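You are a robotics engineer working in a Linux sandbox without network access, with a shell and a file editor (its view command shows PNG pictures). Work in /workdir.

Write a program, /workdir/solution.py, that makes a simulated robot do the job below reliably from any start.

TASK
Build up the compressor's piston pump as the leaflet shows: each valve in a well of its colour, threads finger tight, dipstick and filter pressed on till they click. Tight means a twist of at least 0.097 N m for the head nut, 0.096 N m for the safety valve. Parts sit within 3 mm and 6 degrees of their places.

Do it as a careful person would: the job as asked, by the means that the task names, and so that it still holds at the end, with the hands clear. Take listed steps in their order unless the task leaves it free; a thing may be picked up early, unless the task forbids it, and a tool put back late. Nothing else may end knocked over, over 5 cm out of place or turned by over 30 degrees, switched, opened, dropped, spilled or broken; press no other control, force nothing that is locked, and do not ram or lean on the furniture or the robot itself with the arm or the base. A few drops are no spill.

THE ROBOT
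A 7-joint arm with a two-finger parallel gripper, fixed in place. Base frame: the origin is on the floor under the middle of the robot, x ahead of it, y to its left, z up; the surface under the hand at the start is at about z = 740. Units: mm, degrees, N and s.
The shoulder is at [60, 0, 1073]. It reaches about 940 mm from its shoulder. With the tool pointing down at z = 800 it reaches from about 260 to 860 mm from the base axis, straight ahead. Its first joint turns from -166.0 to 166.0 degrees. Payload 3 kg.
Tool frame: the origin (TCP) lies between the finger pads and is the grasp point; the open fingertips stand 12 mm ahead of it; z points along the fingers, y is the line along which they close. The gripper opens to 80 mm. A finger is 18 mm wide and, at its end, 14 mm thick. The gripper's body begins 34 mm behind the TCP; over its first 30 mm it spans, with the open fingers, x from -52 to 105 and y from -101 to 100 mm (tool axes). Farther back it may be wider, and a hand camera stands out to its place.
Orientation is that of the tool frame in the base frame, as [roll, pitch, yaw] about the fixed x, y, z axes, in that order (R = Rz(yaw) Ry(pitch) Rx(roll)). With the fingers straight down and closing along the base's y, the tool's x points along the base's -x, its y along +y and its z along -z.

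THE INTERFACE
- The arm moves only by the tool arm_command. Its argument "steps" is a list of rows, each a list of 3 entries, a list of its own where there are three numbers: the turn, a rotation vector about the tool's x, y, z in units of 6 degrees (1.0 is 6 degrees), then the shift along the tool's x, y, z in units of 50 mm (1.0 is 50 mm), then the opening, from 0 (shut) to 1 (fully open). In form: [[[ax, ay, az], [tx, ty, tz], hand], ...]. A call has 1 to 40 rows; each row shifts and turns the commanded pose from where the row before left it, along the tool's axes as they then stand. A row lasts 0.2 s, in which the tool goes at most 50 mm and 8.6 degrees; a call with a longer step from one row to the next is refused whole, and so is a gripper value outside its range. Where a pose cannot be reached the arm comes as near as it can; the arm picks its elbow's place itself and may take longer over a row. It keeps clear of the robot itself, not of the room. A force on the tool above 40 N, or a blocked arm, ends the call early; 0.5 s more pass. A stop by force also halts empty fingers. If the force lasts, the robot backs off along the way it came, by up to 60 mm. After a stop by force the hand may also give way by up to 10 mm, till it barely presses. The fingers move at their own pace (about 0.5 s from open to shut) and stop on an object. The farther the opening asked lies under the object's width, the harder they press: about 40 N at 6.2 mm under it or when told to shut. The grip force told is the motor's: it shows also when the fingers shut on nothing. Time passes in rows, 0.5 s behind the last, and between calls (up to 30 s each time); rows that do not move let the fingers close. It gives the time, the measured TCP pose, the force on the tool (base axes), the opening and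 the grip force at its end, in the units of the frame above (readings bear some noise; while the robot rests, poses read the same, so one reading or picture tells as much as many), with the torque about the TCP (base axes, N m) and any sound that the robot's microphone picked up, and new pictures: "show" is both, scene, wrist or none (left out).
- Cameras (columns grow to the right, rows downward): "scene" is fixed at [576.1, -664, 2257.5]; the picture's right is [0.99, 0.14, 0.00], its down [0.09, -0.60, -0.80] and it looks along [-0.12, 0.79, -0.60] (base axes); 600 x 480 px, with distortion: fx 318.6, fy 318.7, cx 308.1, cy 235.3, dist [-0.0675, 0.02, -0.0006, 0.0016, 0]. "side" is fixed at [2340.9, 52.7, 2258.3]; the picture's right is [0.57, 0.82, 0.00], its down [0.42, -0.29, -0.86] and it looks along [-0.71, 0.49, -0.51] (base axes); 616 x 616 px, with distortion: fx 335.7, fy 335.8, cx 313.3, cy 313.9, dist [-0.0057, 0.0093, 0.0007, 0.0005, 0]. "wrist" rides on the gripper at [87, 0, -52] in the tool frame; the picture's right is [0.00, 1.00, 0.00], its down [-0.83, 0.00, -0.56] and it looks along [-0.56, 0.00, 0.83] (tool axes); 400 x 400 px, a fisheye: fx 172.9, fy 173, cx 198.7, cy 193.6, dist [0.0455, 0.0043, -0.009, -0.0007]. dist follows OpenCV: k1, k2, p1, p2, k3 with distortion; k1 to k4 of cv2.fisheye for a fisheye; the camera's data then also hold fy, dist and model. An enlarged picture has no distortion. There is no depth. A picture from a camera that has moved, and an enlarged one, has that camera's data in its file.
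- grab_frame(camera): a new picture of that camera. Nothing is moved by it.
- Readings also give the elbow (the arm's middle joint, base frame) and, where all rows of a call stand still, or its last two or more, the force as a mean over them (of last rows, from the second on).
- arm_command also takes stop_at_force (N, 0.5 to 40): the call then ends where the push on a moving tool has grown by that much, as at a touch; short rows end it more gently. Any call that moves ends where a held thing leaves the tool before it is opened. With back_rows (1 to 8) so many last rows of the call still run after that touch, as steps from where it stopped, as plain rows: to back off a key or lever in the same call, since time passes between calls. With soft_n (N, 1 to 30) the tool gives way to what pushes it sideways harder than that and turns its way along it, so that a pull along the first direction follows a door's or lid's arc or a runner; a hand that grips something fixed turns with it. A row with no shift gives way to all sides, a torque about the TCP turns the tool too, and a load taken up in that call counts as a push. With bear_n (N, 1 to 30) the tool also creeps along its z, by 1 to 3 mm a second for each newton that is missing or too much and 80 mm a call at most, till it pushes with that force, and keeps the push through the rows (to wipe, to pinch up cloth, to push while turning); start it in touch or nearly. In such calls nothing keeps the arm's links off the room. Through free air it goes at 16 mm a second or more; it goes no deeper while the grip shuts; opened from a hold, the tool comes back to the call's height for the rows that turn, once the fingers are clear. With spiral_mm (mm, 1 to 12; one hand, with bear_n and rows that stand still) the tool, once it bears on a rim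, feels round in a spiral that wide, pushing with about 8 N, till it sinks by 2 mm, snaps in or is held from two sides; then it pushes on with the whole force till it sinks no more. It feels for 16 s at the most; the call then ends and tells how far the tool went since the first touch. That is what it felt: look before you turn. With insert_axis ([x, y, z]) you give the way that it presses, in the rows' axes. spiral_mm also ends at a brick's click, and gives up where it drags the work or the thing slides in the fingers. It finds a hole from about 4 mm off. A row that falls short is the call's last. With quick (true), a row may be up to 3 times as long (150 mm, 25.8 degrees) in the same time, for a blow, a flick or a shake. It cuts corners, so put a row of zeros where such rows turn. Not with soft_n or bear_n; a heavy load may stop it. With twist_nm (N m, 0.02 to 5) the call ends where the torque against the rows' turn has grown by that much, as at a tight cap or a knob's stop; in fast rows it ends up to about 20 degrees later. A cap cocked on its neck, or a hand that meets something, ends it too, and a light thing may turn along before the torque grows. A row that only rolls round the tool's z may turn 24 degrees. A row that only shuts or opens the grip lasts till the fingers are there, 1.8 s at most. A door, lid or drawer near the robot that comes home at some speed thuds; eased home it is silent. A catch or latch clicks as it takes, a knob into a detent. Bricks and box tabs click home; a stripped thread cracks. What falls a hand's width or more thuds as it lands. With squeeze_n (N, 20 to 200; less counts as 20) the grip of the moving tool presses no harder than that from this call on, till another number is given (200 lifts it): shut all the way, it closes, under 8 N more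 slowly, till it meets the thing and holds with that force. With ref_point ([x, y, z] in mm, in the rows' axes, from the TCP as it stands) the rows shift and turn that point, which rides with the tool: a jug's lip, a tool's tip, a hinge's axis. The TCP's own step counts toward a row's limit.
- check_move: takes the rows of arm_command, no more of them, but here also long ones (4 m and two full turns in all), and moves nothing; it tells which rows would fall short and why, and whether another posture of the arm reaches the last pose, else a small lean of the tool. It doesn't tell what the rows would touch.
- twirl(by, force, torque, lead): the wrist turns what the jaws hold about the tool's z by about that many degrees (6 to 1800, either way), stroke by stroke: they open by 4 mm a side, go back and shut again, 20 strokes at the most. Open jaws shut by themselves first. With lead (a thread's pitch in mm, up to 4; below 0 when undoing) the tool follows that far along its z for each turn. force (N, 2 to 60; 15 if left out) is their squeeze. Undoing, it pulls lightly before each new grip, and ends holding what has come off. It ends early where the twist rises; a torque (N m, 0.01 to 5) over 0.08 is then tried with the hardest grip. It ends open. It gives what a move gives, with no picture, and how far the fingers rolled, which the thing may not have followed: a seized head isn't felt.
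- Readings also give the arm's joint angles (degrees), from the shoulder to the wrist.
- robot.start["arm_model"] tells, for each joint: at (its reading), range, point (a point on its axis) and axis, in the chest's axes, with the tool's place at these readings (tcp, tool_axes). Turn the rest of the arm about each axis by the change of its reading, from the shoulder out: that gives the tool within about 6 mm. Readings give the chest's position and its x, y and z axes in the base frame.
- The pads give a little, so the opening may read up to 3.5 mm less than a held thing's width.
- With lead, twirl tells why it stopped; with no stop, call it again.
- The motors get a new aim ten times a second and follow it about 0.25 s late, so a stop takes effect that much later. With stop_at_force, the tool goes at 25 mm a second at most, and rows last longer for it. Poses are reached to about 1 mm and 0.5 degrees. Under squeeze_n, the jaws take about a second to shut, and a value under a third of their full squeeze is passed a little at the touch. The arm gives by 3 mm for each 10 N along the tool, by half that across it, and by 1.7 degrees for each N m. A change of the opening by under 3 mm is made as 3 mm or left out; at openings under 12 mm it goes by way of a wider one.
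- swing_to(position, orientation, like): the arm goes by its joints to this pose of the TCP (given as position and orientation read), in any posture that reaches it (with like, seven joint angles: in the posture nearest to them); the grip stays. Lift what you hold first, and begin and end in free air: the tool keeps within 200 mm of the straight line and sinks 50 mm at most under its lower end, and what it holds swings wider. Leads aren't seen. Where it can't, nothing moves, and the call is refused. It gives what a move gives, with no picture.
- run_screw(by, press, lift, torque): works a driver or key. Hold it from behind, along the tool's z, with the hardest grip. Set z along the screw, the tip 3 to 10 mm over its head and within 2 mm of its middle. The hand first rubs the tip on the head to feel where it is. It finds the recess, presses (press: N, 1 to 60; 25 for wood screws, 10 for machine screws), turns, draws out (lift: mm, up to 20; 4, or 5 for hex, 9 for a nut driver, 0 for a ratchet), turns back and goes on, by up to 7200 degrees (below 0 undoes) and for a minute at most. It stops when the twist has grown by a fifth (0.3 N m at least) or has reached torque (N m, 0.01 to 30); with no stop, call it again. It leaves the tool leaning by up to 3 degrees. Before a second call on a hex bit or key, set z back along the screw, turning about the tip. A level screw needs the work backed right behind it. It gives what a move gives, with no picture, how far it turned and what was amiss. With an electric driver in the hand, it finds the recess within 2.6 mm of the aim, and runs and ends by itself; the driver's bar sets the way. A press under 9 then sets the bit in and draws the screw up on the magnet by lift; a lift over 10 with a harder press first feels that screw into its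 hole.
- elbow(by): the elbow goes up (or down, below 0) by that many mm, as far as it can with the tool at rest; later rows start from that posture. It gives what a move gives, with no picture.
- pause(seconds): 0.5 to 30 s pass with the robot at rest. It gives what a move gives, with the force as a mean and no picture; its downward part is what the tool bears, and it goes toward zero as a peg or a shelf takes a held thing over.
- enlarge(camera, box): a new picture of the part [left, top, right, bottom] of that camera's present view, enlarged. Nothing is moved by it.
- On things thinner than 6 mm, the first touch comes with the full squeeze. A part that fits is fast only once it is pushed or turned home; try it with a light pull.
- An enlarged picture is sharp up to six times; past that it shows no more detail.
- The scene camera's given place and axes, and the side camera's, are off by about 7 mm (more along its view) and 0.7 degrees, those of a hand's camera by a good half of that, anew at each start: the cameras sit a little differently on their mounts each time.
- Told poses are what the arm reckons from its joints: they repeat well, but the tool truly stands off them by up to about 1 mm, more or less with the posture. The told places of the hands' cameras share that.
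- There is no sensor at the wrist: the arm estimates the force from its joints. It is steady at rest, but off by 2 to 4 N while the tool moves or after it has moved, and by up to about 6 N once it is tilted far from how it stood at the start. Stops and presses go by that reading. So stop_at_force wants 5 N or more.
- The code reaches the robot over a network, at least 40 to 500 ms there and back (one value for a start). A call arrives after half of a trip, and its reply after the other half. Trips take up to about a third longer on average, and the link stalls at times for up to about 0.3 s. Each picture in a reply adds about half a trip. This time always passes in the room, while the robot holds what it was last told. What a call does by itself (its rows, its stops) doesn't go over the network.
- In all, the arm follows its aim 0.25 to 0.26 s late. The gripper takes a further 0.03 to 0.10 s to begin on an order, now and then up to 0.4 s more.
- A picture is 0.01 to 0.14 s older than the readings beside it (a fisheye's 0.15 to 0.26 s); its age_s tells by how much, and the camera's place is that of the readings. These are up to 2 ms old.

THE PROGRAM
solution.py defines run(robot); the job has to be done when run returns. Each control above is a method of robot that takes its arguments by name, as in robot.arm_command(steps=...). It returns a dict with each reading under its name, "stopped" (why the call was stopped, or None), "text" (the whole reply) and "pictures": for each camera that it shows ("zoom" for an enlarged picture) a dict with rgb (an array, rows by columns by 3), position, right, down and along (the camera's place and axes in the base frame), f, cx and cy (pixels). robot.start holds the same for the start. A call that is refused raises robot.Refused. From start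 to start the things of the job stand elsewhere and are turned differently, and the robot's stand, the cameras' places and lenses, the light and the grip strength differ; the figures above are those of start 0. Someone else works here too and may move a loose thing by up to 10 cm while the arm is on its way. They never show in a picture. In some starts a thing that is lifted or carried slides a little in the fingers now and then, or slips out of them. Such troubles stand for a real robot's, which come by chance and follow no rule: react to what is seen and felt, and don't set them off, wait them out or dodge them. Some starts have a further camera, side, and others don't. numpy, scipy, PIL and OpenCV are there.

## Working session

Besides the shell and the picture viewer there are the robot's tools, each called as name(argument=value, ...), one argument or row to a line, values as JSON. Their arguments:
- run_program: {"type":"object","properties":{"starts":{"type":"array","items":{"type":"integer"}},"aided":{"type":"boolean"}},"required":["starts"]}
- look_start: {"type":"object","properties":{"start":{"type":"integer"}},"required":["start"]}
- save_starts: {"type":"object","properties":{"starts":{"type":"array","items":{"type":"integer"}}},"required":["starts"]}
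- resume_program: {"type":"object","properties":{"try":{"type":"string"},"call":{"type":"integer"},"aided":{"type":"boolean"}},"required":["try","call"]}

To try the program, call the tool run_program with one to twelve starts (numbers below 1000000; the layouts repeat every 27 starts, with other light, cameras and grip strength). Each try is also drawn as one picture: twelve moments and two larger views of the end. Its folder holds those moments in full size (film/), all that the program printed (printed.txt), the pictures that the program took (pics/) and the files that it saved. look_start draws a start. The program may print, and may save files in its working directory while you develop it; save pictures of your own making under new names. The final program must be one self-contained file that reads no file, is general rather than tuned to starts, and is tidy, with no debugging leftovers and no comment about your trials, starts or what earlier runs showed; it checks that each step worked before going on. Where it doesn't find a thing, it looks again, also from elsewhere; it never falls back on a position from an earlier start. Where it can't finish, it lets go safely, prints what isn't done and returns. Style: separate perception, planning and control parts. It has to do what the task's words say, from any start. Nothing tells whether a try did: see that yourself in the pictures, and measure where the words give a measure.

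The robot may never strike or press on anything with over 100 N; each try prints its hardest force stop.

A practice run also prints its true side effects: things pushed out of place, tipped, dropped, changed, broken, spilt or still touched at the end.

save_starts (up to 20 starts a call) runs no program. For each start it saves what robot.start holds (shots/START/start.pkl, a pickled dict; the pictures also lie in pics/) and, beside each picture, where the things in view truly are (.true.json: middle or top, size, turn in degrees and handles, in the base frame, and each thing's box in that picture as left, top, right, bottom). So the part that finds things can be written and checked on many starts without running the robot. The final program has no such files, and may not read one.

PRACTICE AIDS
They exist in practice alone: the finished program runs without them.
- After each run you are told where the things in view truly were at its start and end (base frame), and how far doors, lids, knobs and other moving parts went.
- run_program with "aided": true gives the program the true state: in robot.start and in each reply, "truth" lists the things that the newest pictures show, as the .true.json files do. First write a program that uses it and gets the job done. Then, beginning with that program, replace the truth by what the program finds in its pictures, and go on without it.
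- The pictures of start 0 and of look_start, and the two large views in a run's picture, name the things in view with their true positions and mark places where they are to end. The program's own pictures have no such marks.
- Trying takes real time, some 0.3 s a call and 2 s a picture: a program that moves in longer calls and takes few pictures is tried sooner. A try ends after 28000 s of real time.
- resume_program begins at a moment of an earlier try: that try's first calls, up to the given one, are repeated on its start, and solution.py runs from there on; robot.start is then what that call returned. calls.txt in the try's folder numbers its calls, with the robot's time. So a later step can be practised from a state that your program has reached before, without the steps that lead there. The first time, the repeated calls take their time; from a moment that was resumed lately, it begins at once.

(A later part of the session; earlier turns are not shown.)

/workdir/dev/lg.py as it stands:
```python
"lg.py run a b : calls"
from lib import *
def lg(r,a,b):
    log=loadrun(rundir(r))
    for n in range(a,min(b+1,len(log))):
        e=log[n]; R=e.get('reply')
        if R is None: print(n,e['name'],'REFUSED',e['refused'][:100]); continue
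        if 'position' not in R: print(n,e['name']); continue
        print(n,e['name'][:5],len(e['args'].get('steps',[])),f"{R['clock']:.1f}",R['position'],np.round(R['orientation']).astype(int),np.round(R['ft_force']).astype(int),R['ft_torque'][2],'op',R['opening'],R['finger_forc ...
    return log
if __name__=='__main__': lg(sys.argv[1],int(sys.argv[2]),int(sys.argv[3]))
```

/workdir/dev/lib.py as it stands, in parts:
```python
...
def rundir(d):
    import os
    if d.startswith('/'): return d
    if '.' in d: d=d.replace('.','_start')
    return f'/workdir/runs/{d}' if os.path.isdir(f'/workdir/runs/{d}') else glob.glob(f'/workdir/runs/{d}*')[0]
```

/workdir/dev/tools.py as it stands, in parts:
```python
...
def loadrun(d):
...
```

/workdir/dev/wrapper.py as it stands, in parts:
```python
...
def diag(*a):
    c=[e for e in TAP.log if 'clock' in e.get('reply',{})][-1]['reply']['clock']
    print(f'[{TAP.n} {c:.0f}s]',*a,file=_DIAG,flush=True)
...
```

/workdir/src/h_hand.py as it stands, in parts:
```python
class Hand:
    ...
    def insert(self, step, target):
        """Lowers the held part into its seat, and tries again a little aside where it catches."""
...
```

```bash
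cd /workdir; cat > dev/dg.sh <<'EOF'
#!/bin/bash
# dg.sh RUN.START from to : diag lines between call numbers
r=${1%.*}; s=${1#*.}; awk -v a=${2:-0} -v b=${3:-99999} '{n=substr($1,2)+0} n>=a&&n<=b' /workdir/runs/${r}_start$s/diag.txt | cut -c1-${W:-170}
EOF
chmod +x dev/dg.sh; echo == 6; dev/dg.sh 040.6 | grep -i "copper\|searched\|pump"; echo == 14;  dev/dg.sh 040.14 | grep -i "plate\|searched\|pump" | head -40; echo == 7; dev/dg.sh 040.7 440 | grep -v doubt | head -70
```

```text
== 6
[34 40s]     pumpag ag=0.93 rev=0.71
[34 40s] pump True (array([423.37, 565.82, 851.98]), np.float64(-45.1)) mount [ 82.94  -1.67 -52.59]
[38 45s]   seen copper gasket 0.94 0.95 [162. 625. 755.]
[156 123s] searched; lacks ['copper gasket'] cpu 29
[204 238s]   doubt copper gasket 0.62 0.18 [285. 825. 741.]
[205 238s]   doubt copper gasket 0.61 0.16 [279. 821. 755.]
[208 242s]   doubt copper gasket 0.68 0.21 [282. 844. 741.]
[211 245s]   doubt copper gasket 0.68 0.19 [267. 851. 741.]
[212 245s]   doubt copper gasket 0.66 0.21 [270. 841. 755.]
[225 262s]   doubt copper gasket 0.59 0.10 [1219.   51.  755.]
[225 262s]   stray copper gasket 0.10 [1324.5    6.7  740.7] tilt 0 ('true', [213.0, 708.0, 755.0], 0)
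[226 262s]   doubt copper gasket 0.59 0.08 [1278.   10.  755.]
[226 262s]   stray copper gasket 0.08 [1389.3   43.   740.7] tilt 0 ('true', [213.0, 708.0, 755.0], 0)
[227 262s]   doubt copper gasket 0.58 0.09 [1272.   -3.  741.]
[227 262s]   stray copper gasket 0.09 [1388.2   41.7  740.7] tilt 0 ('true', [213.0, 708.0, 755.0], 0)
[228 262s]   doubt copper gasket 0.58 0.13 [1240.   52.  741.]
[228 262s]   stray copper gasket 0.13 [1353.2    2.6  740.7] tilt 0 ('true', [213.0, 708.0, 755.0], 0)
[237 274s]   doubt copper gasket 0.67 0.15 [279. 843. 741.]
[237 274s]   stray copper gasket 0.15 [278.1 846.8 740.7] tilt 0 ('true', [213.0, 708.0, 755.0], 0)
[238 274s]   doubt copper gasket 0.63 0.14 [274. 835. 755.]
[238 274s]   stray copper gasket 0.14 [272.9 834.2 754.7] tilt 0 ('true', [213.0, 708.0, 755.0], 0)
[247 282s]   doubt copper gasket 0.67 0.21 [266. 851. 741.]
[248 282s]   doubt copper gasket 0.65 0.21 [270. 841. 755.]
[251 287s]   doubt copper gasket 0.60 0.17 [276. 843. 741.]
[259 301s] searched; lacks ['copper gasket'] cpu 16
[259 301s]    !! fit Unfinished('no copper gasket was found')
== 14
[19 23s]     pumpag ag=0.93 rev=0.73
[19 23s] pump True (array([499.78, 199.88, 852.22]), np.float64(-90.0)) mount [ 84.57   1.88 -52.79]
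[32 30s]   seen valve plate 0.76 0.66 [551. 721. 745.]
[98 92s] searched; lacks [] cpu 19
[98 92s] moving valve plate r 872 None cpu 23
[117 165s]    lost at [296. -22. 747.] pump frame [ 222. -203. -105.]
[381 532s] searched; lacks [] cpu 115
[427 621s] moving valve plate r 872 None cpu 23
[434 669s]    lost at [499. 739. 745.] pump frame [-539.   -1. -107.]
[439 676s]   seen valve plate 0.94 0.73 [495. 740. 745.]
[440 676s]   doubt valve plate 0.75 0.14 [749. 870. 745.]
[440 676s]   stray valve plate 0.14 [744.6 865.3 745.2] tilt 180 ('true', [495.0, 741.0, 745.0], 0)
[441 676s]   doubt valve plate 0.71 0.24 [626. 907. 745.]
[442 676s]   doubt valve plate 0.65 0.14 [738. 868. 745.]
[442 676s]   stray valve plate 0.14 [744.7 865.3 745.2] tilt 180 ('true', [495.0, 741.0, 745.0], 0)
[443 676s]   doubt valve plate 0.63 0.13 [797. 883. 745.]
[443 676s]   stray valve plate 0.13 [753.3 874.5 745.2] tilt 180 ('true', [495.0, 741.0, 745.0], 0)
[446 684s]   seen valve plate 0.95 0.73 [495. 740. 745.]
[447 684s]   doubt valve plate 0.75 0.14 [749. 870. 745.]
[447 684s]   stray valve plate 0.14 [745.  865.1 745.2] tilt 180 ('true', [495.0, 741.0, 745.0], 0)
[448 684s]   doubt valve plate 0.72 0.25 [636. 920. 745.]
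[449 684s]   doubt valve plate 0.63 0.13 [811. 889. 745.]
[449 684s]   stray valve plate 0.13 [745.1 865.2 745.2] tilt 180 ('true', [495.0, 741.0, 745.0], 0)
[452 692s]   doubt valve plate 0.56 0.20 [513. 209. 862.]
[453 692s]   doubt valve plate 0.57 0.33 [505. 195. 906.]
[460 706s]   stray valve plate 0.11 [484.2 165.9 885. ] tilt 155 ('true', [495.0, 741.0, 745.0], 0)
[468 721s]   stray valve plate 0.14 [479.6 173.2 858.6] tilt 173 ('true', [495.0, 741.0, 745.0], 0)
[472 729s]   doubt valve plate 0.57 0.18 [515. 212. 862.]
[473 729s]   doubt valve plate 0.58 0.33 [507. 197. 906.]
[480 742s]   stray valve plate 0.14 [485.1 167.2 881.8] tilt 161 ('true', [495.0, 741.0, 745.0], 0)
[488 757s]   stray valve plate 0.20 [507.2 168.5 840.2] tilt 3 ('true', [495.0, 741.0, 745.0], 0)
[492 764s]   seen valve plate 0.96 0.71 [494. 741. 745.]
[493 764s]   doubt valve plate 0.68 0.03 [132. 651. 745.]
[493 764s]   stray valve plate 0.03 [185.9 664.3 745.2] tilt 180 ('true', [495.0, 741.0, 745.0], 0)
[494 764s]   doubt valve plate 0.66 0.11 [219. 612. 745.]
[494 764s]   stray valve plate 0.11 [221.1 629.6 745.2] tilt 180 ('true', [495.0, 741.0, 745.0], 0)
[495 764s]   doubt valve plate 0.60 0.01 [112. 611. 745.]
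[495 764s]   stray valve plate 0.01 [183.  641.6 745.2] tilt 180 ('true', [495.0, 741.0, 745.0], 0)
[498 773s]   seen valve plate 0.93 0.71 [495. 740. 745.]
[499 773s]   doubt valve plate 0.74 0.12 [816. 864. 745.]
== 7
[457 1005s]     tight twist=0.18
[464 1016s]     tight twist=0.18
[465 1018s]     screwed
[466 1018s]     inspect off=[-0.01  0.32  1.14  0.55] agreement=0.85
[466 1018s] moving head nut r 529 lean 144 [-3.  0.  6.] roll 0 skew 15 rake 0 floor 1.5 cpu 13
[466 1018s] HEAD NUT MOVE r 529 lean 144 [-3.  0.  6.] roll 0 skew 15 rake 0 floor 1.5 cpu 13
[475 1049s]       held [ 0.1  0.  11.8  0.8  0.2 -0.6] 0.55 lag [ 1.3  0.5 -0.3] F [-1. -3. -1.] 
[475 1049s]     took ag 0.55 off [-0.2 -0.1 -0. ] op 13.0
[475 1049s]     way (19, [28, 41, 40, 39, 39, 37, 35]) cpu 0.5
[476 1055s]     carried; q [39.9, 54.5, 31.6, 87.2, -21.3, 79.2, -162.0]
[480 1063s]     set down [294. 525. 751.] tilt 111
[480 1063s]    lost at [292. 521. 749.] pump frame [-212.   24. -103.]
[485 1072s]   seen head nut 0.91 0.71 [294. 520. 747.]
[492 1088s]   stray head nut 0.47 [294.  520.9 747.8] tilt 92 ('true', [294.0, 521.0, 746.0], 90)
[492 1088s] searched; lacks [] cpu 2
[492 1088s] moving head nut r 566 lean 60 [0. 0. 6.] roll 0 skew -15 rake 0 floor 1.5 cpu 1
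[492 1088s] HEAD NUT MOVE r 566 lean 60 [0. 0. 6.] roll 0 skew -15 rake 0 floor 1.5 cpu 1
[501 1107s]       held [14.8  0.3  1.   0.5  3.7  0.8] 0.53 lag [ 0.4 -0.8  0.7] F [-1.  1. -1.] 
[501 1107s]     took ag 0.53 off [-0.1 -0.2 -0.7] op 11.5
[501 1107s]     way (27, [35, 40, 43, 45, 44, 43, 40, 38, 34]) cpu 0.5
[502 1114s]     carried; q [41.2, 56.5, 31.0, 83.1, -21.0, 82.3, -162.2]
[506 1122s]     set down [293. 523. 747.] tilt 29
[506 1122s]    lost at [292. 521. 752.] pump frame [-212.   24. -101.]
[511 1131s]   seen head nut 0.90 0.71 [293. 522. 746.]
[518 1147s]   stray head nut 0.56 [293.1 523.2 745.6] tilt 2 ('true', [293.0, 523.0, 745.0], 180)
[518 1147s] searched; lacks [] cpu 2
[518 1147s] HEAD NUT direct r 573 lean 0 [ 0.   0.  13.5] roll 0 skew 0 rake 0 floor 1.5 cpu 0
[527 1165s]       held [-1.1  0.   0.8 -0.6  5.1  0.1] 0.63 lag [-0.6 -0.1  0.6] F [-2. -1. -1.] 
[527 1165s]     took ag 0.63 off [ 0.5  0.2 -0. ] op 12.4
[527 1165s]     way (33, [26, 40, 122, 122, 140, 131, 171, 190, 190, 190, 190]) cpu 0.5
[528 1174s]     carried; q [12.6, 11.3, 25.9, 126.7, -3.8, 47.8, -143.8]
[529 1174s]     host off=[-0.46 -0.2  -0.48] agreement=0.89
[531 1177s]       held [ 0.7  0.1 -2.  -0.1  4.2  1.1] 0.63 lag [-0.2 -1.2 -1.5] F [-1. -2.  0.] 
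[533 1179s]       held [ 0.9  0.1 -2.   0.3  4.1  1.3] 0.61 lag [-0.1 -1.3 -1.6] F [-4. -2. -1.] 
[536 1184s]       held [ 0.9  0.1 -2.   0.2  4.2  1.2] 0.65 lag [ 0.3 -1.2 -1.2] F [-2. -3.  1.] 
[536 1184s]     in at [ 0.4  0.4  7.6 -0.1  0.2 -0.3]
[547 1217s]    !! screw Trouble('a stroke did not get through: stopped in row 1: the force on the tool passed its limit at 40 N (the readings are from after the stop); th
[547 1217s]    !! fit Lost('a stroke did not get through: stopped in row 1: the force on the tool passed its limit at 40 N (the readings are from after the stop); the com
[547 1217s]    lost at [474. 331. 897.] pump frame [51. 19. 44.]
[553 1225s]   seen head nut 0.69 0.53 [402. 402. 901.]
[554 1225s]   seen head nut 0.68 0.53 [372. 379. 901.]
[556 1225s]   seen head nut 0.65 0.52 [473. 331. 901.]
[563 1244s]   stray head nut 0.74 [372.7 378.4 884.5] tilt 157 ('true', [371.0, 380.0, 896.0], 0)
[571 1260s]   stray head nut 0.56 [402.9 401.4 885.4] tilt 21 ('true', [401.0, 403.0, 896.0], 0)
[579 1276s]   stray head nut 0.33 [473.2 327.  885.3] tilt 31 ('true', [474.0, 331.0, 896.0], 180)
[584 1283s]   seen head nut 0.69 0.55 [402. 402. 901.]
[585 1283s]   seen head nut 0.69 0.58 [373. 380. 901.]
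[587 1283s]   seen head nut 0.62 0.50 [474. 332. 900.]
[594 1302s]   stray head nut 0.66 [372.6 378.3 884.9] tilt 157 ('true', [371.0, 380.0, 896.0], 0)
[602 1318s]   stray head nut 0.73 [402.2 401.7 884.2] tilt 158 ('true', [401.0, 403.0, 896.0], 0)
[610 1334s]   stray head nut 0.28 [472.1 327.3 885.5] tilt 146 ('true', [474.0, 331.0, 896.0], 180)
[643 1392s]   stray head nut 0.00 [546.1 358.1 745.6] tilt 0 ('true', [474.0, 331.0, 896.0], 180)
[663 1427s] searched; lacks ['head nut'] cpu 17
[692 1470s]   stray head nut 0.00 [546.4 358.2 745.6] tilt 0 ('true', [474.0, 331.0, 896.0], 180)
[712 1503s] searched; lacks ['head nut'] cpu 5
[712 1503s]    !! fit Unfinished('no head nut was found')
```

```bash
cd /workdir && dev/dg.sh 040.6 0 156 | grep "seen"; python - <<'EOF'
import sys; sys.path.insert(0,'dev')
from lib import *
for r in ('040.6','040.14'):
  log=loadrun(rundir(r))
  for n,e in enumerate(log):
    for t,kw in e.get('tags',[]):
        if t=='scene' and n<200: print(r,n,[(a,p.round().tolist(),round(float(np.degrees(np.arctan2(R[1,0],R[0,0]))))) for a,p,R in kw['things']])
EOF
python dev/lg.py 040.7 536 548 | cut -c1-170
```

```text
[37 45s]   seen valve plate 0.95 0.79 [ 22. 730. 745.]
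[38 45s]   seen copper gasket 0.94 0.95 [162. 625. 755.]
[39 45s]   seen safety valve 0.93 0.82 [263. 792. 793.]
[40 45s]   seen head nut 0.92 0.71 [267. 592. 745.]
[41 45s]   seen head gasket 0.88 0.88 [213. 707. 755.]
[42 45s]   seen dipstick 0.86 0.91 [312. 753. 750.]
[62 59s]   seen filter element 0.92 0.87 [578. 587. 751.]
[64 59s]   seen head nut 0.80 0.75 [486. 633. 745.]
[67 63s]   seen red valve 0.97 0.86 [428. 379. 747.]
[68 63s]   seen head nut 0.89 0.75 [257. 461. 745.]
[78 69s]   seen blue valve 0.98 0.83 [468. 334. 747.]
[79 69s]   seen blue valve 0.98 0.80 [567. 452. 747.]
[80 69s]   seen filter cover 0.94 0.67 [554. 300. 754.]
[81 69s]   seen head nut 0.88 0.65 [496. 278. 745.]
[90 74s]   seen cylinder head 0.80 0.86 [751. 386. 767.]
[93 77s]   seen red valve 0.98 0.90 [757. 283. 747.]
[100 81s]   seen filter base 0.96 0.60 [600. 144. 749.]
040.6 156 [('valve plate', [23.0, 730.0, 740.0], 118), ('safety valve', [264.0, 792.0, 771.0], -14), ('head nut', [267.0, 593.0, 740.0], 15), ('head gasket', [212.0, 707.0, 754.0], -32), ('dipstick', [341.0, 775.0, 750.0], 38), ('leaflet', [536.0, 734.0, 740.0], -40), ('filter element', [576.0, 587.0, 740.0], 0), ('head nut', [486.0, 634.0, 740.0], 9), ('red valve', [428.0, 381.0, 740.0], 0), ('head nut', [257.0, 463.0, 740.0], 46), ('blue valve', [467.0, 334.0, 740.0], 0), ('blue valve', [566.0, 452.0, 740.0], 0), ('filter cover', [553.0, 300.0, 740.0], 0), ('head nut', [495.0, 278.0, 740.0], -6), ('cylinder head', [752.0, 385.0, 740.0], -119), ('red valve', [757.0, 284.0, 740.0], 0), ('filter base', [601.0, 144.0, 740.0], 0), ('drilled block', [158.0, 621.0, 740.0], 58)]
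040.14 98 [('safety valve', [505.0, 620.0, 771.0], -18), ('copper gasket', [310.0, 493.0, 754.0], -97), ('head gasket', [406.0, 482.0, 754.0], -97), ('head nut', [596.0, 481.0, 740.0], 11), ('valve plate', [551.0, 720.0, 740.0], 10), ('filter base', [666.0, 206.0, 740.0], 0), ('leaflet', [740.0, 181.0, 740.0], -91), ('head nut', [383.0, 380.0, 740.0], 13), ('blue valve', [288.0, 52.0, 740.0], 0), ('cylinder head', [344.0, 210.0, 740.0], -27), ('red valve', [296.0, -22.0, 740.0], 0), ('filter cover', [565.0, -100.0, 740.0], 0), ('filter element', [380.0, -178.0, 740.0], 0), ('head nut', [504.0, -42.0, 740.0], 29), ('head nut', [581.0, 59.0, 740.0], 1), ('red valve', [633.0, -121.0, 740.0], 0), ('blue valve', [552.0, -267.0, 740.0], 0), ('dipstick', [334.0, 658.0, 750.0], -90), ('drilled block', [534.0, 626.0, 740.0], 101)]
536 enlarge
537 arm_c 4 1186.2 [474.1, 329.9, 914.1] [-180    4  -56] [-1 -1  2] -0.2 op 12.4 34.2  
538 arm_c 3 1187.9 [474.2, 330.0, 914.1] [-180    4  -57] [-1  0 -1] -0.24 op 18.3 0.0  
539 arm_c 5 1189.8 [473.6, 331.3, 915.2] [-180    0    5] [ 0 -1 -2] -0.08 op 18.3 0.0  
540 arm_c 12 1193.5 [473.7, 331.1, 914.7] [-180    0    5] [-1 -4 -2] -0.08 op 18.0 0.1  
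541 arm_c 12 1197.2 [474.0, 330.5, 914.6] [180   0   5] [-1 -1 -1] -0.17 op 18.0 0.1  
542 arm_c 12 1200.8 [473.9, 330.9, 913.9] [180   0   5] [-1 -1 -1] -0.05 op 18.0 0.1  
543 arm_c 12 1204.5 [473.9, 330.8, 914.5] [180   0   5] [-1 -1 -1] -0.12 op 18.0 0.1  
544 arm_c 12 1208.2 [474.0, 330.6, 914.0] [180   0   5] [-2 -2  0] -0.13 op 18.0 0.2  
545 arm_c 12 1211.9 [474.2, 330.8, 914.0] [180   0   5] [-1 -1 -2] -0.13 op 18.0 0.1  
546 arm_c 12 1215.6 [473.7, 331.1, 913.6] [180   0   5] [-2 -2 -1] -0.11 op 18.0 0.0  
547 arm_c 12 1216.7 [473.5, 331.0, 913.8] [180   0   5] [-1 -1 -1] -0.07 op 10.2 0.0  stopped in row 1: the force on the tool passed its
548 arm_c 6 1218.8 [473.6, 331.5, 1035.5] [180   0   5] [ 0 -3 -2] -0.02 op 18.3 0.1  
```

```bash
cd /workdir && dev/dg.sh 040.8 100 260 | grep -v "doubt\|  held" | head -50; python dev/lg.py 040.8 150 175 | cut -c1-170 | grep -v enlarge | head -30
```

```text
[100 128s]     set down [554. 285. 740.] tilt 0
[100 128s] COPPER GASKET direct r 565 lean 0 [0. 0. 7.] roll 0 skew 0 rake 0 floor -6.0 cpu 0
[109 142s]     took ag 0.93 off [0.4 0.2 0. ] op 55.9
[109 142s]     way (28, [33, 43, 43, 43, 140, 157, 184, 184, 184, 184]) cpu 0.5
[110 150s]     carried; q [70.6, 11.2, -4.9, 128.0, 2.2, 40.8, -70.8]
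[117 160s]     in at [ 0.9  0.5  6.8 -0.  -0.2  0. ]
[120 163s]     inspect off=[ 0.58  0.21 -0.23  0.35] agreement=0.96
[120 163s] DIPSTICK direct r 696 lean 95 [ 0.  0. 22.] roll 0 skew 0 rake 0 floor 1.5 cpu 0
[129 176s]     took ag 0.69 off [0.  0.1 0.1] op 12.8
[129 176s]     way (51, [25, 61, 57, 50, 54, 65, 79, 106, 108, 91, 91, 97, 117, 130, 130, 130, 130]) cpu 1.0
[131 188s]    !! carry Lost('it slipped out of the fingers')
[132 190s]    lost at [318. 386. 868.] pump frame [103. -52.  16.]
[137 196s]   seen dipstick 0.98 0.81 [270. 305. 751.]
[138 196s]   seen dipstick 0.93 0.78 [291. 287. 751.]
[139 196s]   seen dipstick 0.89 0.82 [281. 314. 777.]
[140 196s]   seen dipstick 0.89 0.78 [294. 302. 777.]
[147 211s]   stray dipstick 0.78 [271.1 307.2 751.1] tilt 95 ('true', [272.0, 306.0, 750.0], 95)
[147 211s] searched; lacks ['head nut'] cpu 4
[147 211s] DIPSTICK direct r 373 lean 95 [ 0.  0. 22.] roll 0 skew 0 rake 0 floor 1.5 cpu 0
[153 221s]    !! take Missing('something is in the way of the fingers')
[153 221s]    lost at [272. 307. 751.] pump frame [ 127. -140. -101.]
[158 228s]   seen dipstick 0.98 0.83 [269. 306. 751.]
[159 228s]   seen dipstick 0.95 0.79 [284. 298. 777.]
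[160 228s]   seen dipstick 0.94 0.79 [290. 287. 751.]
[161 228s]   seen head nut 0.91 0.84 [548. 282. 745.]
[162 228s]   seen dipstick 0.91 0.80 [273. 309. 777.]
[169 243s]   stray dipstick 0.79 [270.9 307.  751.1] tilt 95 ('true', [272.0, 306.0, 750.0], 95)
[169 243s] searched; lacks ['head nut'] cpu 4
[169 243s] DIPSTICK direct r 373 lean 95 [ 0.  0. 22.] roll 0 skew 0 rake 0 floor 1.5 cpu 0
[175 254s]    !! take Missing('something is in the way of the fingers')
[175 254s]    lost at [271. 307. 751.] pump frame [ 127. -141. -101.]
[180 261s]   seen dipstick 0.98 0.83 [269. 305. 751.]
[181 261s]   seen dipstick 0.95 0.80 [284. 298. 777.]
[182 261s]   seen dipstick 0.94 0.81 [291. 287. 751.]
[189 275s]   stray dipstick 0.80 [271.  307.  750.8] tilt 95 ('true', [272.0, 306.0, 750.0], 95)
[189 275s] searched; lacks ['head nut'] cpu 3
[189 275s] DIPSTICK direct r 373 lean 95 [ 0.  0. 22.] roll 0 skew 0 rake 0 floor 1.5 cpu 0
[195 286s]    !! take Missing('something is in the way of the fingers')
[195 286s]    lost at [271. 307. 751.] pump frame [ 126. -140. -102.]
[200 293s]   seen dipstick 0.98 0.82 [270. 306. 751.]
[201 293s]   seen dipstick 0.95 0.83 [285. 298. 777.]
[202 293s]   seen dipstick 0.94 0.79 [291. 287. 751.]
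[209 307s]   stray dipstick 0.77 [271.2 306.9 751.2] tilt 95 ('true', [272.0, 306.0, 750.0], 95)
[209 307s] searched; lacks ['head nut'] cpu 3
[209 307s] DIPSTICK direct r 373 lean 95 [ 0.  0. 22.] roll 0 skew 0 rake 0 floor 1.5 cpu 0
[215 318s]    !! take Missing('something is in the way of the fingers')
[215 318s]    lost at [271. 307. 751.] pump frame [ 127. -141. -101.]
[220 325s]   seen dipstick 0.96 0.84 [270. 305. 751.]
[221 325s]   seen dipstick 0.92 0.81 [284. 297. 777.]
[222 325s]   seen dipstick 0.92 0.79 [291. 286. 751.]
150 arm_c 9 218.0 [286.6, 291.9, 802.2] [-180    0  -44] [0 1 0] -0.05 op 25.3 0.1  
152 arm_c 3 219.5 [286.7, 291.9, 782.8] [180   0 -43] [-1 -1 -1] 0.13 op 25.3 0.1  
153 arm_c 9 221.4 [286.6, 292.3, 762.4] [180   0 -43] [-1 -1  0] -0.04 op 25.3 0.0  stopped in row 7: the force on the tool changed by
154 arm_c 10 224.0 [285.1, 291.7, 1034.6] [-180    0  -43] [-2 -1  0] -0.13 op 25.3 0.0  
155 arm_c 3 225.6 [285.1, 291.7, 1034.6] [-180    0  -43] [-2 -1  0] -0.13 op 80.0 0.1  
156 swing 0 228.4 [311.4, 364.1, 1037.8] [-180  -34 -124] [-1 -2  1] 0.05 op 80.0 0.1  
163 swing 0 233.8 [269.5, 306.2, 1035.5] [-180    0  -90] [ 1  0 -1] 0.09 op 80.0 0.1  
164 arm_c 8 235.9 [268.5, 305.0, 830.2] [180   0 -90] [ 2  1 -1] -0.06 op 80.0 0.0  
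166 arm_c 8 238.2 [268.8, 305.4, 1034.6] [180   0 -90] [-1  0 -2] 0.04 op 80.0 0.1  
167 swing 0 241.1 [268.9, 306.3, 1035.1] [180   0   0] [ 2 -1 -2] -0.07 op 80.0 0.0  
168 arm_c 8 243.3 [268.5, 305.9, 830.5] [180   0   0] [ 0 -2  0] 0.06 op 80.0 0.0  
170 arm_c 8 246.6 [269.4, 305.0, 1034.6] [180   0   0] [ 1  0 -1] 0.05 op 80.0 0.0  
171 swing 0 248.3 [285.5, 293.0, 1034.4] [180   0 -43] [-2  0 -2] -0.04 op 80.0 0.0  
172 arm_c 9 250.7 [286.7, 292.6, 802.8] [-180    0  -43] [0 1 0] -0.01 op 25.3 0.1  
174 arm_c 3 252.2 [287.1, 291.7, 783.1] [180   0 -43] [-1  2  0] 0.02 op 25.3 0.0  
175 arm_c 9 254.2 [287.2, 292.4, 762.4] [180   0 -43] [-1  0  1] -0.05 op 25.3 0.2  stopped in row 7: the force on the tool changed by
```

```bash
cd /workdir && dev/dg.sh 040.8 0 100 | grep -i "nut\|searched" | head -20; echo == 10; dev/dg.sh 040.10 330 | grep -v "  held" | grep -v "doubt.* 0\.[01][0-9] \[" | head -50; echo == 13; dev/dg.sh 040.13 640 | grep -v "  held\|tight\|doubt" | head -50
```

```text
[37 33s]   seen head nut 0.80 0.75 [306. 630. 745.]
[55 51s]   seen head nut 0.92 0.72 [285. 301. 745.]
[57 51s]   seen head nut 0.91 0.72 [307. 198. 745.]
[69 57s]   seen head nut 0.92 0.64 [362. 317. 745.]
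[73 62s] searched; lacks [] cpu 17
[86 98s] moving head nut r 676 lean 24 [0. 0. 6.] roll 0 skew 0 rake 0 floor 1.5 cpu 3
== 10
[332 522s]   stray cylinder head 0.04 [264.5  26.2 767.1] tilt 0 ('true', [305.0, 406.0, 768.0], 90)
[333 522s]   stray cylinder head 0.08 [-11.5 261.3 767.1] tilt 0 ('true', [305.0, 406.0, 768.0], 90)
[334 522s]   stray cylinder head 0.03 [ 17.6 299.2 767.1] tilt 0 ('true', [305.0, 406.0, 768.0], 90)
[337 527s]   stray cylinder head 0.02 [-133.9  333.1  767.1] tilt 0 ('true', [305.0, 406.0, 768.0], 90)
[338 527s]   stray cylinder head 0.01 [-141.   330.9  767.1] tilt 0 ('true', [305.0, 406.0, 768.0], 90)
[339 527s]   stray cylinder head 0.00 [-112.3  415.1  767.1] tilt 0 ('true', [305.0, 406.0, 768.0], 90)
[346 540s]   stray cylinder head 0.01 [409.  -97.5 767.1] tilt 0 ('true', [305.0, 406.0, 768.0], 90)
[347 540s]   stray cylinder head 0.01 [413.5 -95.5 767.1] tilt 0 ('true', [305.0, 406.0, 768.0], 90)
[350 547s]   stray cylinder head 0.01 [-172.5  594.5  767.1] tilt 0 ('true', [305.0, 406.0, 768.0], 90)
[351 547s]   stray cylinder head 0.08 [-156.9  613.8  767.1] tilt 0 ('true', [305.0, 406.0, 768.0], 90)
[354 553s]   stray cylinder head 0.11 [1068.   274.1  767.1] tilt 0 ('true', [305.0, 406.0, 768.0], 90)
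[355 553s]   stray cylinder head 0.08 [1002.4  162.3  767.1] tilt 0 ('true', [305.0, 406.0, 768.0], 90)
[358 561s]   stray cylinder head 0.12 [  89.6 1132.   767.1] tilt 0 ('true', [305.0, 406.0, 768.0], 90)
[359 561s]   doubt cylinder head 0.76 0.26 [357. 766. 767.]
[362 566s]   stray cylinder head 0.12 [982.5 113.1 767.1] tilt 0 ('true', [305.0, 406.0, 768.0], 90)
[364 566s]   stray cylinder head 0.10 [971.5 112.2 767.1] tilt 0 ('true', [305.0, 406.0, 768.0], 90)
[367 573s]   stray cylinder head 0.07 [411.6  47.1 767.1] tilt 0 ('true', [305.0, 406.0, 768.0], 90)
[368 573s]   stray cylinder head 0.08 [413.9  44.8 767.1] tilt 0 ('true', [305.0, 406.0, 768.0], 90)
[373 580s]   stray cylinder head 0.01 [-68.1 319.8 767.1] tilt 0 ('true', [305.0, 406.0, 768.0], 90)
[374 580s]   stray cylinder head 0.08 [-55.2 281.2 767.1] tilt 0 ('true', [305.0, 406.0, 768.0], 90)
[375 580s]   stray cylinder head 0.08 [211.5  80.7 767.1] tilt 0 ('true', [305.0, 406.0, 768.0], 90)
[380 588s]   stray cylinder head 0.10 [  35.5 1089.7  767.1] tilt 0 ('true', [305.0, 406.0, 768.0], 90)
[381 588s]   stray cylinder head 0.05 [ -83.7 1012.1  767.1] tilt 0 ('true', [305.0, 406.0, 768.0], 90)
[382 588s]   stray cylinder head 0.10 [  59.2 1113.1  767.1] tilt 0 ('true', [305.0, 406.0, 768.0], 90)
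[385 593s]   stray cylinder head 0.07 [227.6 -14.8 767.1] tilt 0 ('true', [305.0, 406.0, 768.0], 90)
[386 593s]   stray cylinder head 0.01 [282.3  11.5 767.1] tilt 0 ('true', [305.0, 406.0, 768.0], 90)
[394 608s]   stray cylinder head 0.15 [301.  399.2 772. ] tilt 5 ('true', [305.0, 406.0, 768.0], 90)
[398 613s]   stray cylinder head 0.02 [-43.5 449.3 767.1] tilt 0 ('true', [305.0, 406.0, 768.0], 90)
[399 613s]   stray cylinder head 0.00 [-56.1 456.7 767.1] tilt 0 ('true', [305.0, 406.0, 768.0], 90)
[400 613s]   stray cylinder head 0.06 [302.2 383.7 767.1] tilt 0 ('true', [305.0, 406.0, 768.0], 90)
[407 625s]   stray cylinder head 0.01 [ 413.8 -101.4  767.1] tilt 0 ('true', [305.0, 406.0, 768.0], 90)
[408 625s]   stray cylinder head 0.01 [389.8 -99.6 767.1] tilt 0 ('true', [305.0, 406.0, 768.0], 90)
[409 625s]   stray cylinder head 0.02 [426.5 -62.7 767.1] tilt 0 ('true', [305.0, 406.0, 768.0], 90)
[412 631s]   stray cylinder head 0.08 [-133.1  593.2  767.1] tilt 0 ('true', [305.0, 406.0, 768.0], 90)
[413 631s]   stray cylinder head 0.01 [-137.9  588.5  767.1] tilt 0 ('true', [305.0, 406.0, 768.0], 90)
[414 631s]   stray cylinder head 0.02 [-170.1  575.5  767.1] tilt 0 ('true', [305.0, 406.0, 768.0], 90)
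[417 637s]   stray cylinder head 0.11 [1064.7  271.   767.1] tilt 0 ('true', [305.0, 406.0, 768.0], 90)
[418 637s]   stray cylinder head 0.08 [1006.   158.8  767.1] tilt 0 ('true', [305.0, 406.0, 768.0], 90)
[422 642s] searched; lacks ['cylinder head'] cpu 31
[425 646s]   stray cylinder head 0.08 [-146.4  603.4  767.1] tilt 0 ('true', [305.0, 406.0, 768.0], 90)
[426 646s]   stray cylinder head 0.01 [-175.5  582.1  767.1] tilt 0 ('true', [305.0, 406.0, 768.0], 90)
[429 651s]   stray cylinder head 0.11 [  90.1 1132.3  767.1] tilt 0 ('true', [305.0, 406.0, 768.0], 90)
[435 658s]   stray cylinder head 0.01 [-137.3  331.3  767.1] tilt 0 ('true', [305.0, 406.0, 768.0], 90)
[436 658s]   stray cylinder head 0.01 [-132.8  333.6  767.1] tilt 0 ('true', [305.0, 406.0, 768.0], 90)
[437 658s]   stray cylinder head 0.03 [-111.1  334.   767.1] tilt 0 ('true', [305.0, 406.0, 768.0], 90)
[440 662s]   stray cylinder head 0.06 [227.   -3.9 767.1] tilt 0 ('true', [305.0, 406.0, 768.0], 90)
[441 662s]   stray cylinder head 0.08 [ -6.1 261.4 767.1] tilt 0 ('true', [305.0, 406.0, 768.0], 90)
[442 662s]   stray cylinder head 0.08 [ -3.9 261.3 767.1] tilt 0 ('true', [305.0, 406.0, 768.0], 90)
[447 671s]   stray cylinder head 0.10 [1071.   276.9  767.1] tilt 0 ('true', [305.0, 406.0, 768.0], 90)
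[448 671s]   stray cylinder head 0.09 [1007.5  159.8  767.1] tilt 0 ('true', [305.0, 406.0, 768.0], 90)
== 13
[644 1364s]   stray head nut 0.32 [446.8 514.3 886.7] tilt 96 ('true', [450.0, 513.0, 896.0], 0)
[650 1373s]   seen head nut 0.86 0.71 [511. 693. 746.]
[651 1373s]   stray head nut 0.00 [608.4 604.5 745.8] tilt 0 ('true', [401.0, 615.0, 896.0], 0)
[670 1399s]   stray head nut 0.08 [1144.5 -204.   745.8] tilt 0 ('true', [401.0, 615.0, 896.0], 0)
[671 1399s]   stray head nut 0.13 [1173.3 -159.6  745.8] tilt 0 ('true', [401.0, 615.0, 896.0], 0)
[677 1412s]   seen head nut 0.87 0.80 [511. 692. 747.]
[682 1419s]   seen head nut 0.69 0.70 [509. 694. 746.]
[689 1431s]   seen head nut 0.88 0.68 [510. 692. 746.]
[705 1463s]   stray head nut 0.37 [612.  590.4 736.9] tilt 94 ('true', [401.0, 615.0, 896.0], 0)
[710 1475s] searched; lacks [] cpu 25
[710 1475s] moving head nut r 806 None cpu 1
[710 1475s] DRAG None cpu 7
[710 1475s]    !! fit Missing('the hand cannot get at it')
[710 1475s]    lost at [612. 590. 737.] pump frame [ 118.  150. -116.]
[713 1486s]   seen head nut 0.86 0.66 [510. 693. 747.]
[714 1486s]   stray head nut 0.00 [608.6 604.1 745.8] tilt 0 ('true', [401.0, 615.0, 896.0], 0)
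[717 1490s]   seen head nut 0.87 0.66 [510. 693. 746.]
[721 1494s]   seen head nut 0.72 0.55 [370. 592. 901.]
[722 1494s]   seen head nut 0.68 0.53 [400. 615. 901.]
[730 1513s]   stray head nut 0.31 [369.5 589.2 886.4] tilt 25 ('true', [371.0, 592.0, 896.0], 0)
[738 1528s]   stray head nut 0.39 [397.4 612.7 885.2] tilt 34 ('true', [401.0, 615.0, 896.0], 0)
[746 1543s]   stray head nut 0.25 [446.2 515.  887.2] tilt 80 ('true', [450.0, 513.0, 896.0], 0)
[751 1548s]   seen head nut 0.73 0.55 [371. 592. 901.]
[753 1548s]   seen head nut 0.62 0.55 [401. 615. 900.]
[760 1564s]   stray head nut 0.44 [397.7 613.2 885.2] tilt 30 ('true', [401.0, 615.0, 896.0], 0)
[768 1579s]   stray head nut 0.34 [369.4 589.5 886.9] tilt 158 ('true', [371.0, 592.0, 896.0], 0)
[776 1594s]   stray head nut 0.36 [446.3 514.6 886.7] tilt 93 ('true', [450.0, 513.0, 896.0], 0)
[780 1601s]   seen head nut 0.86 0.70 [510. 692. 747.]
[781 1601s]   stray head nut 0.00 [608.2 604.4 745.8] tilt 0 ('true', [401.0, 615.0, 896.0], 0)
[793 1624s]   stray head nut 0.47 [609.5 589.9 734.8] tilt 93 ('true', [401.0, 615.0, 896.0], 0)
[812 1648s]   stray head nut 0.09 [1176.8 -160.5  745.8] tilt 0 ('true', [401.0, 615.0, 896.0], 0)
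[813 1648s]   stray head nut 0.08 [1098.6 -185.4  745.8] tilt 0 ('true', [401.0, 615.0, 896.0], 0)
[819 1665s]   seen head nut 0.88 0.80 [510. 693. 746.]
[824 1671s]   seen head nut 0.64 0.75 [509. 695. 746.]
[829 1679s]   seen head nut 0.85 0.68 [509. 693. 747.]
[830 1679s]   stray head nut 0.00 [607.9 604.2 745.8] tilt 0 ('true', [401.0, 615.0, 896.0], 0)
[843 1704s]   stray head nut 0.28 [612.4 587.5 741. ] tilt 91 ('true', [401.0, 615.0, 896.0], 0)
[854 1724s] searched; lacks ['head nut'] cpu 30
[867 1740s]   seen head nut 0.86 0.64 [510. 693. 746.]
[868 1740s]   stray head nut 0.00 [608.1 604.6 745.8] tilt 0 ('true', [401.0, 615.0, 896.0], 0)
[881 1752s]   stray head nut 0.09 [1142.6 -216.9  747.3] tilt 90 ('true', [401.0, 615.0, 896.0], 0)
[882 1752s]   stray head nut 0.13 [1173.4 -160.3  745.8] tilt 0 ('true', [401.0, 615.0, 896.0], 0)
[888 1769s]   seen head nut 0.88 0.81 [511. 693. 747.]
[893 1776s]   seen head nut 0.56 0.73 [505. 694. 747.]
[908 1800s]   seen head nut 0.86 0.66 [510. 693. 746.]
[909 1800s]   stray head nut 0.00 [608.  604.2 745.8] tilt 0 ('true', [401.0, 615.0, 896.0], 0)
[919 1819s]   stray head nut 0.23 [611.9 589.4 739.6] tilt 75 ('true', [401.0, 615.0, 896.0], 0)
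[922 1825s] searched; lacks ['head nut'] cpu 15
[922 1825s]    !! fit Unfinished('no head nut was found')
```

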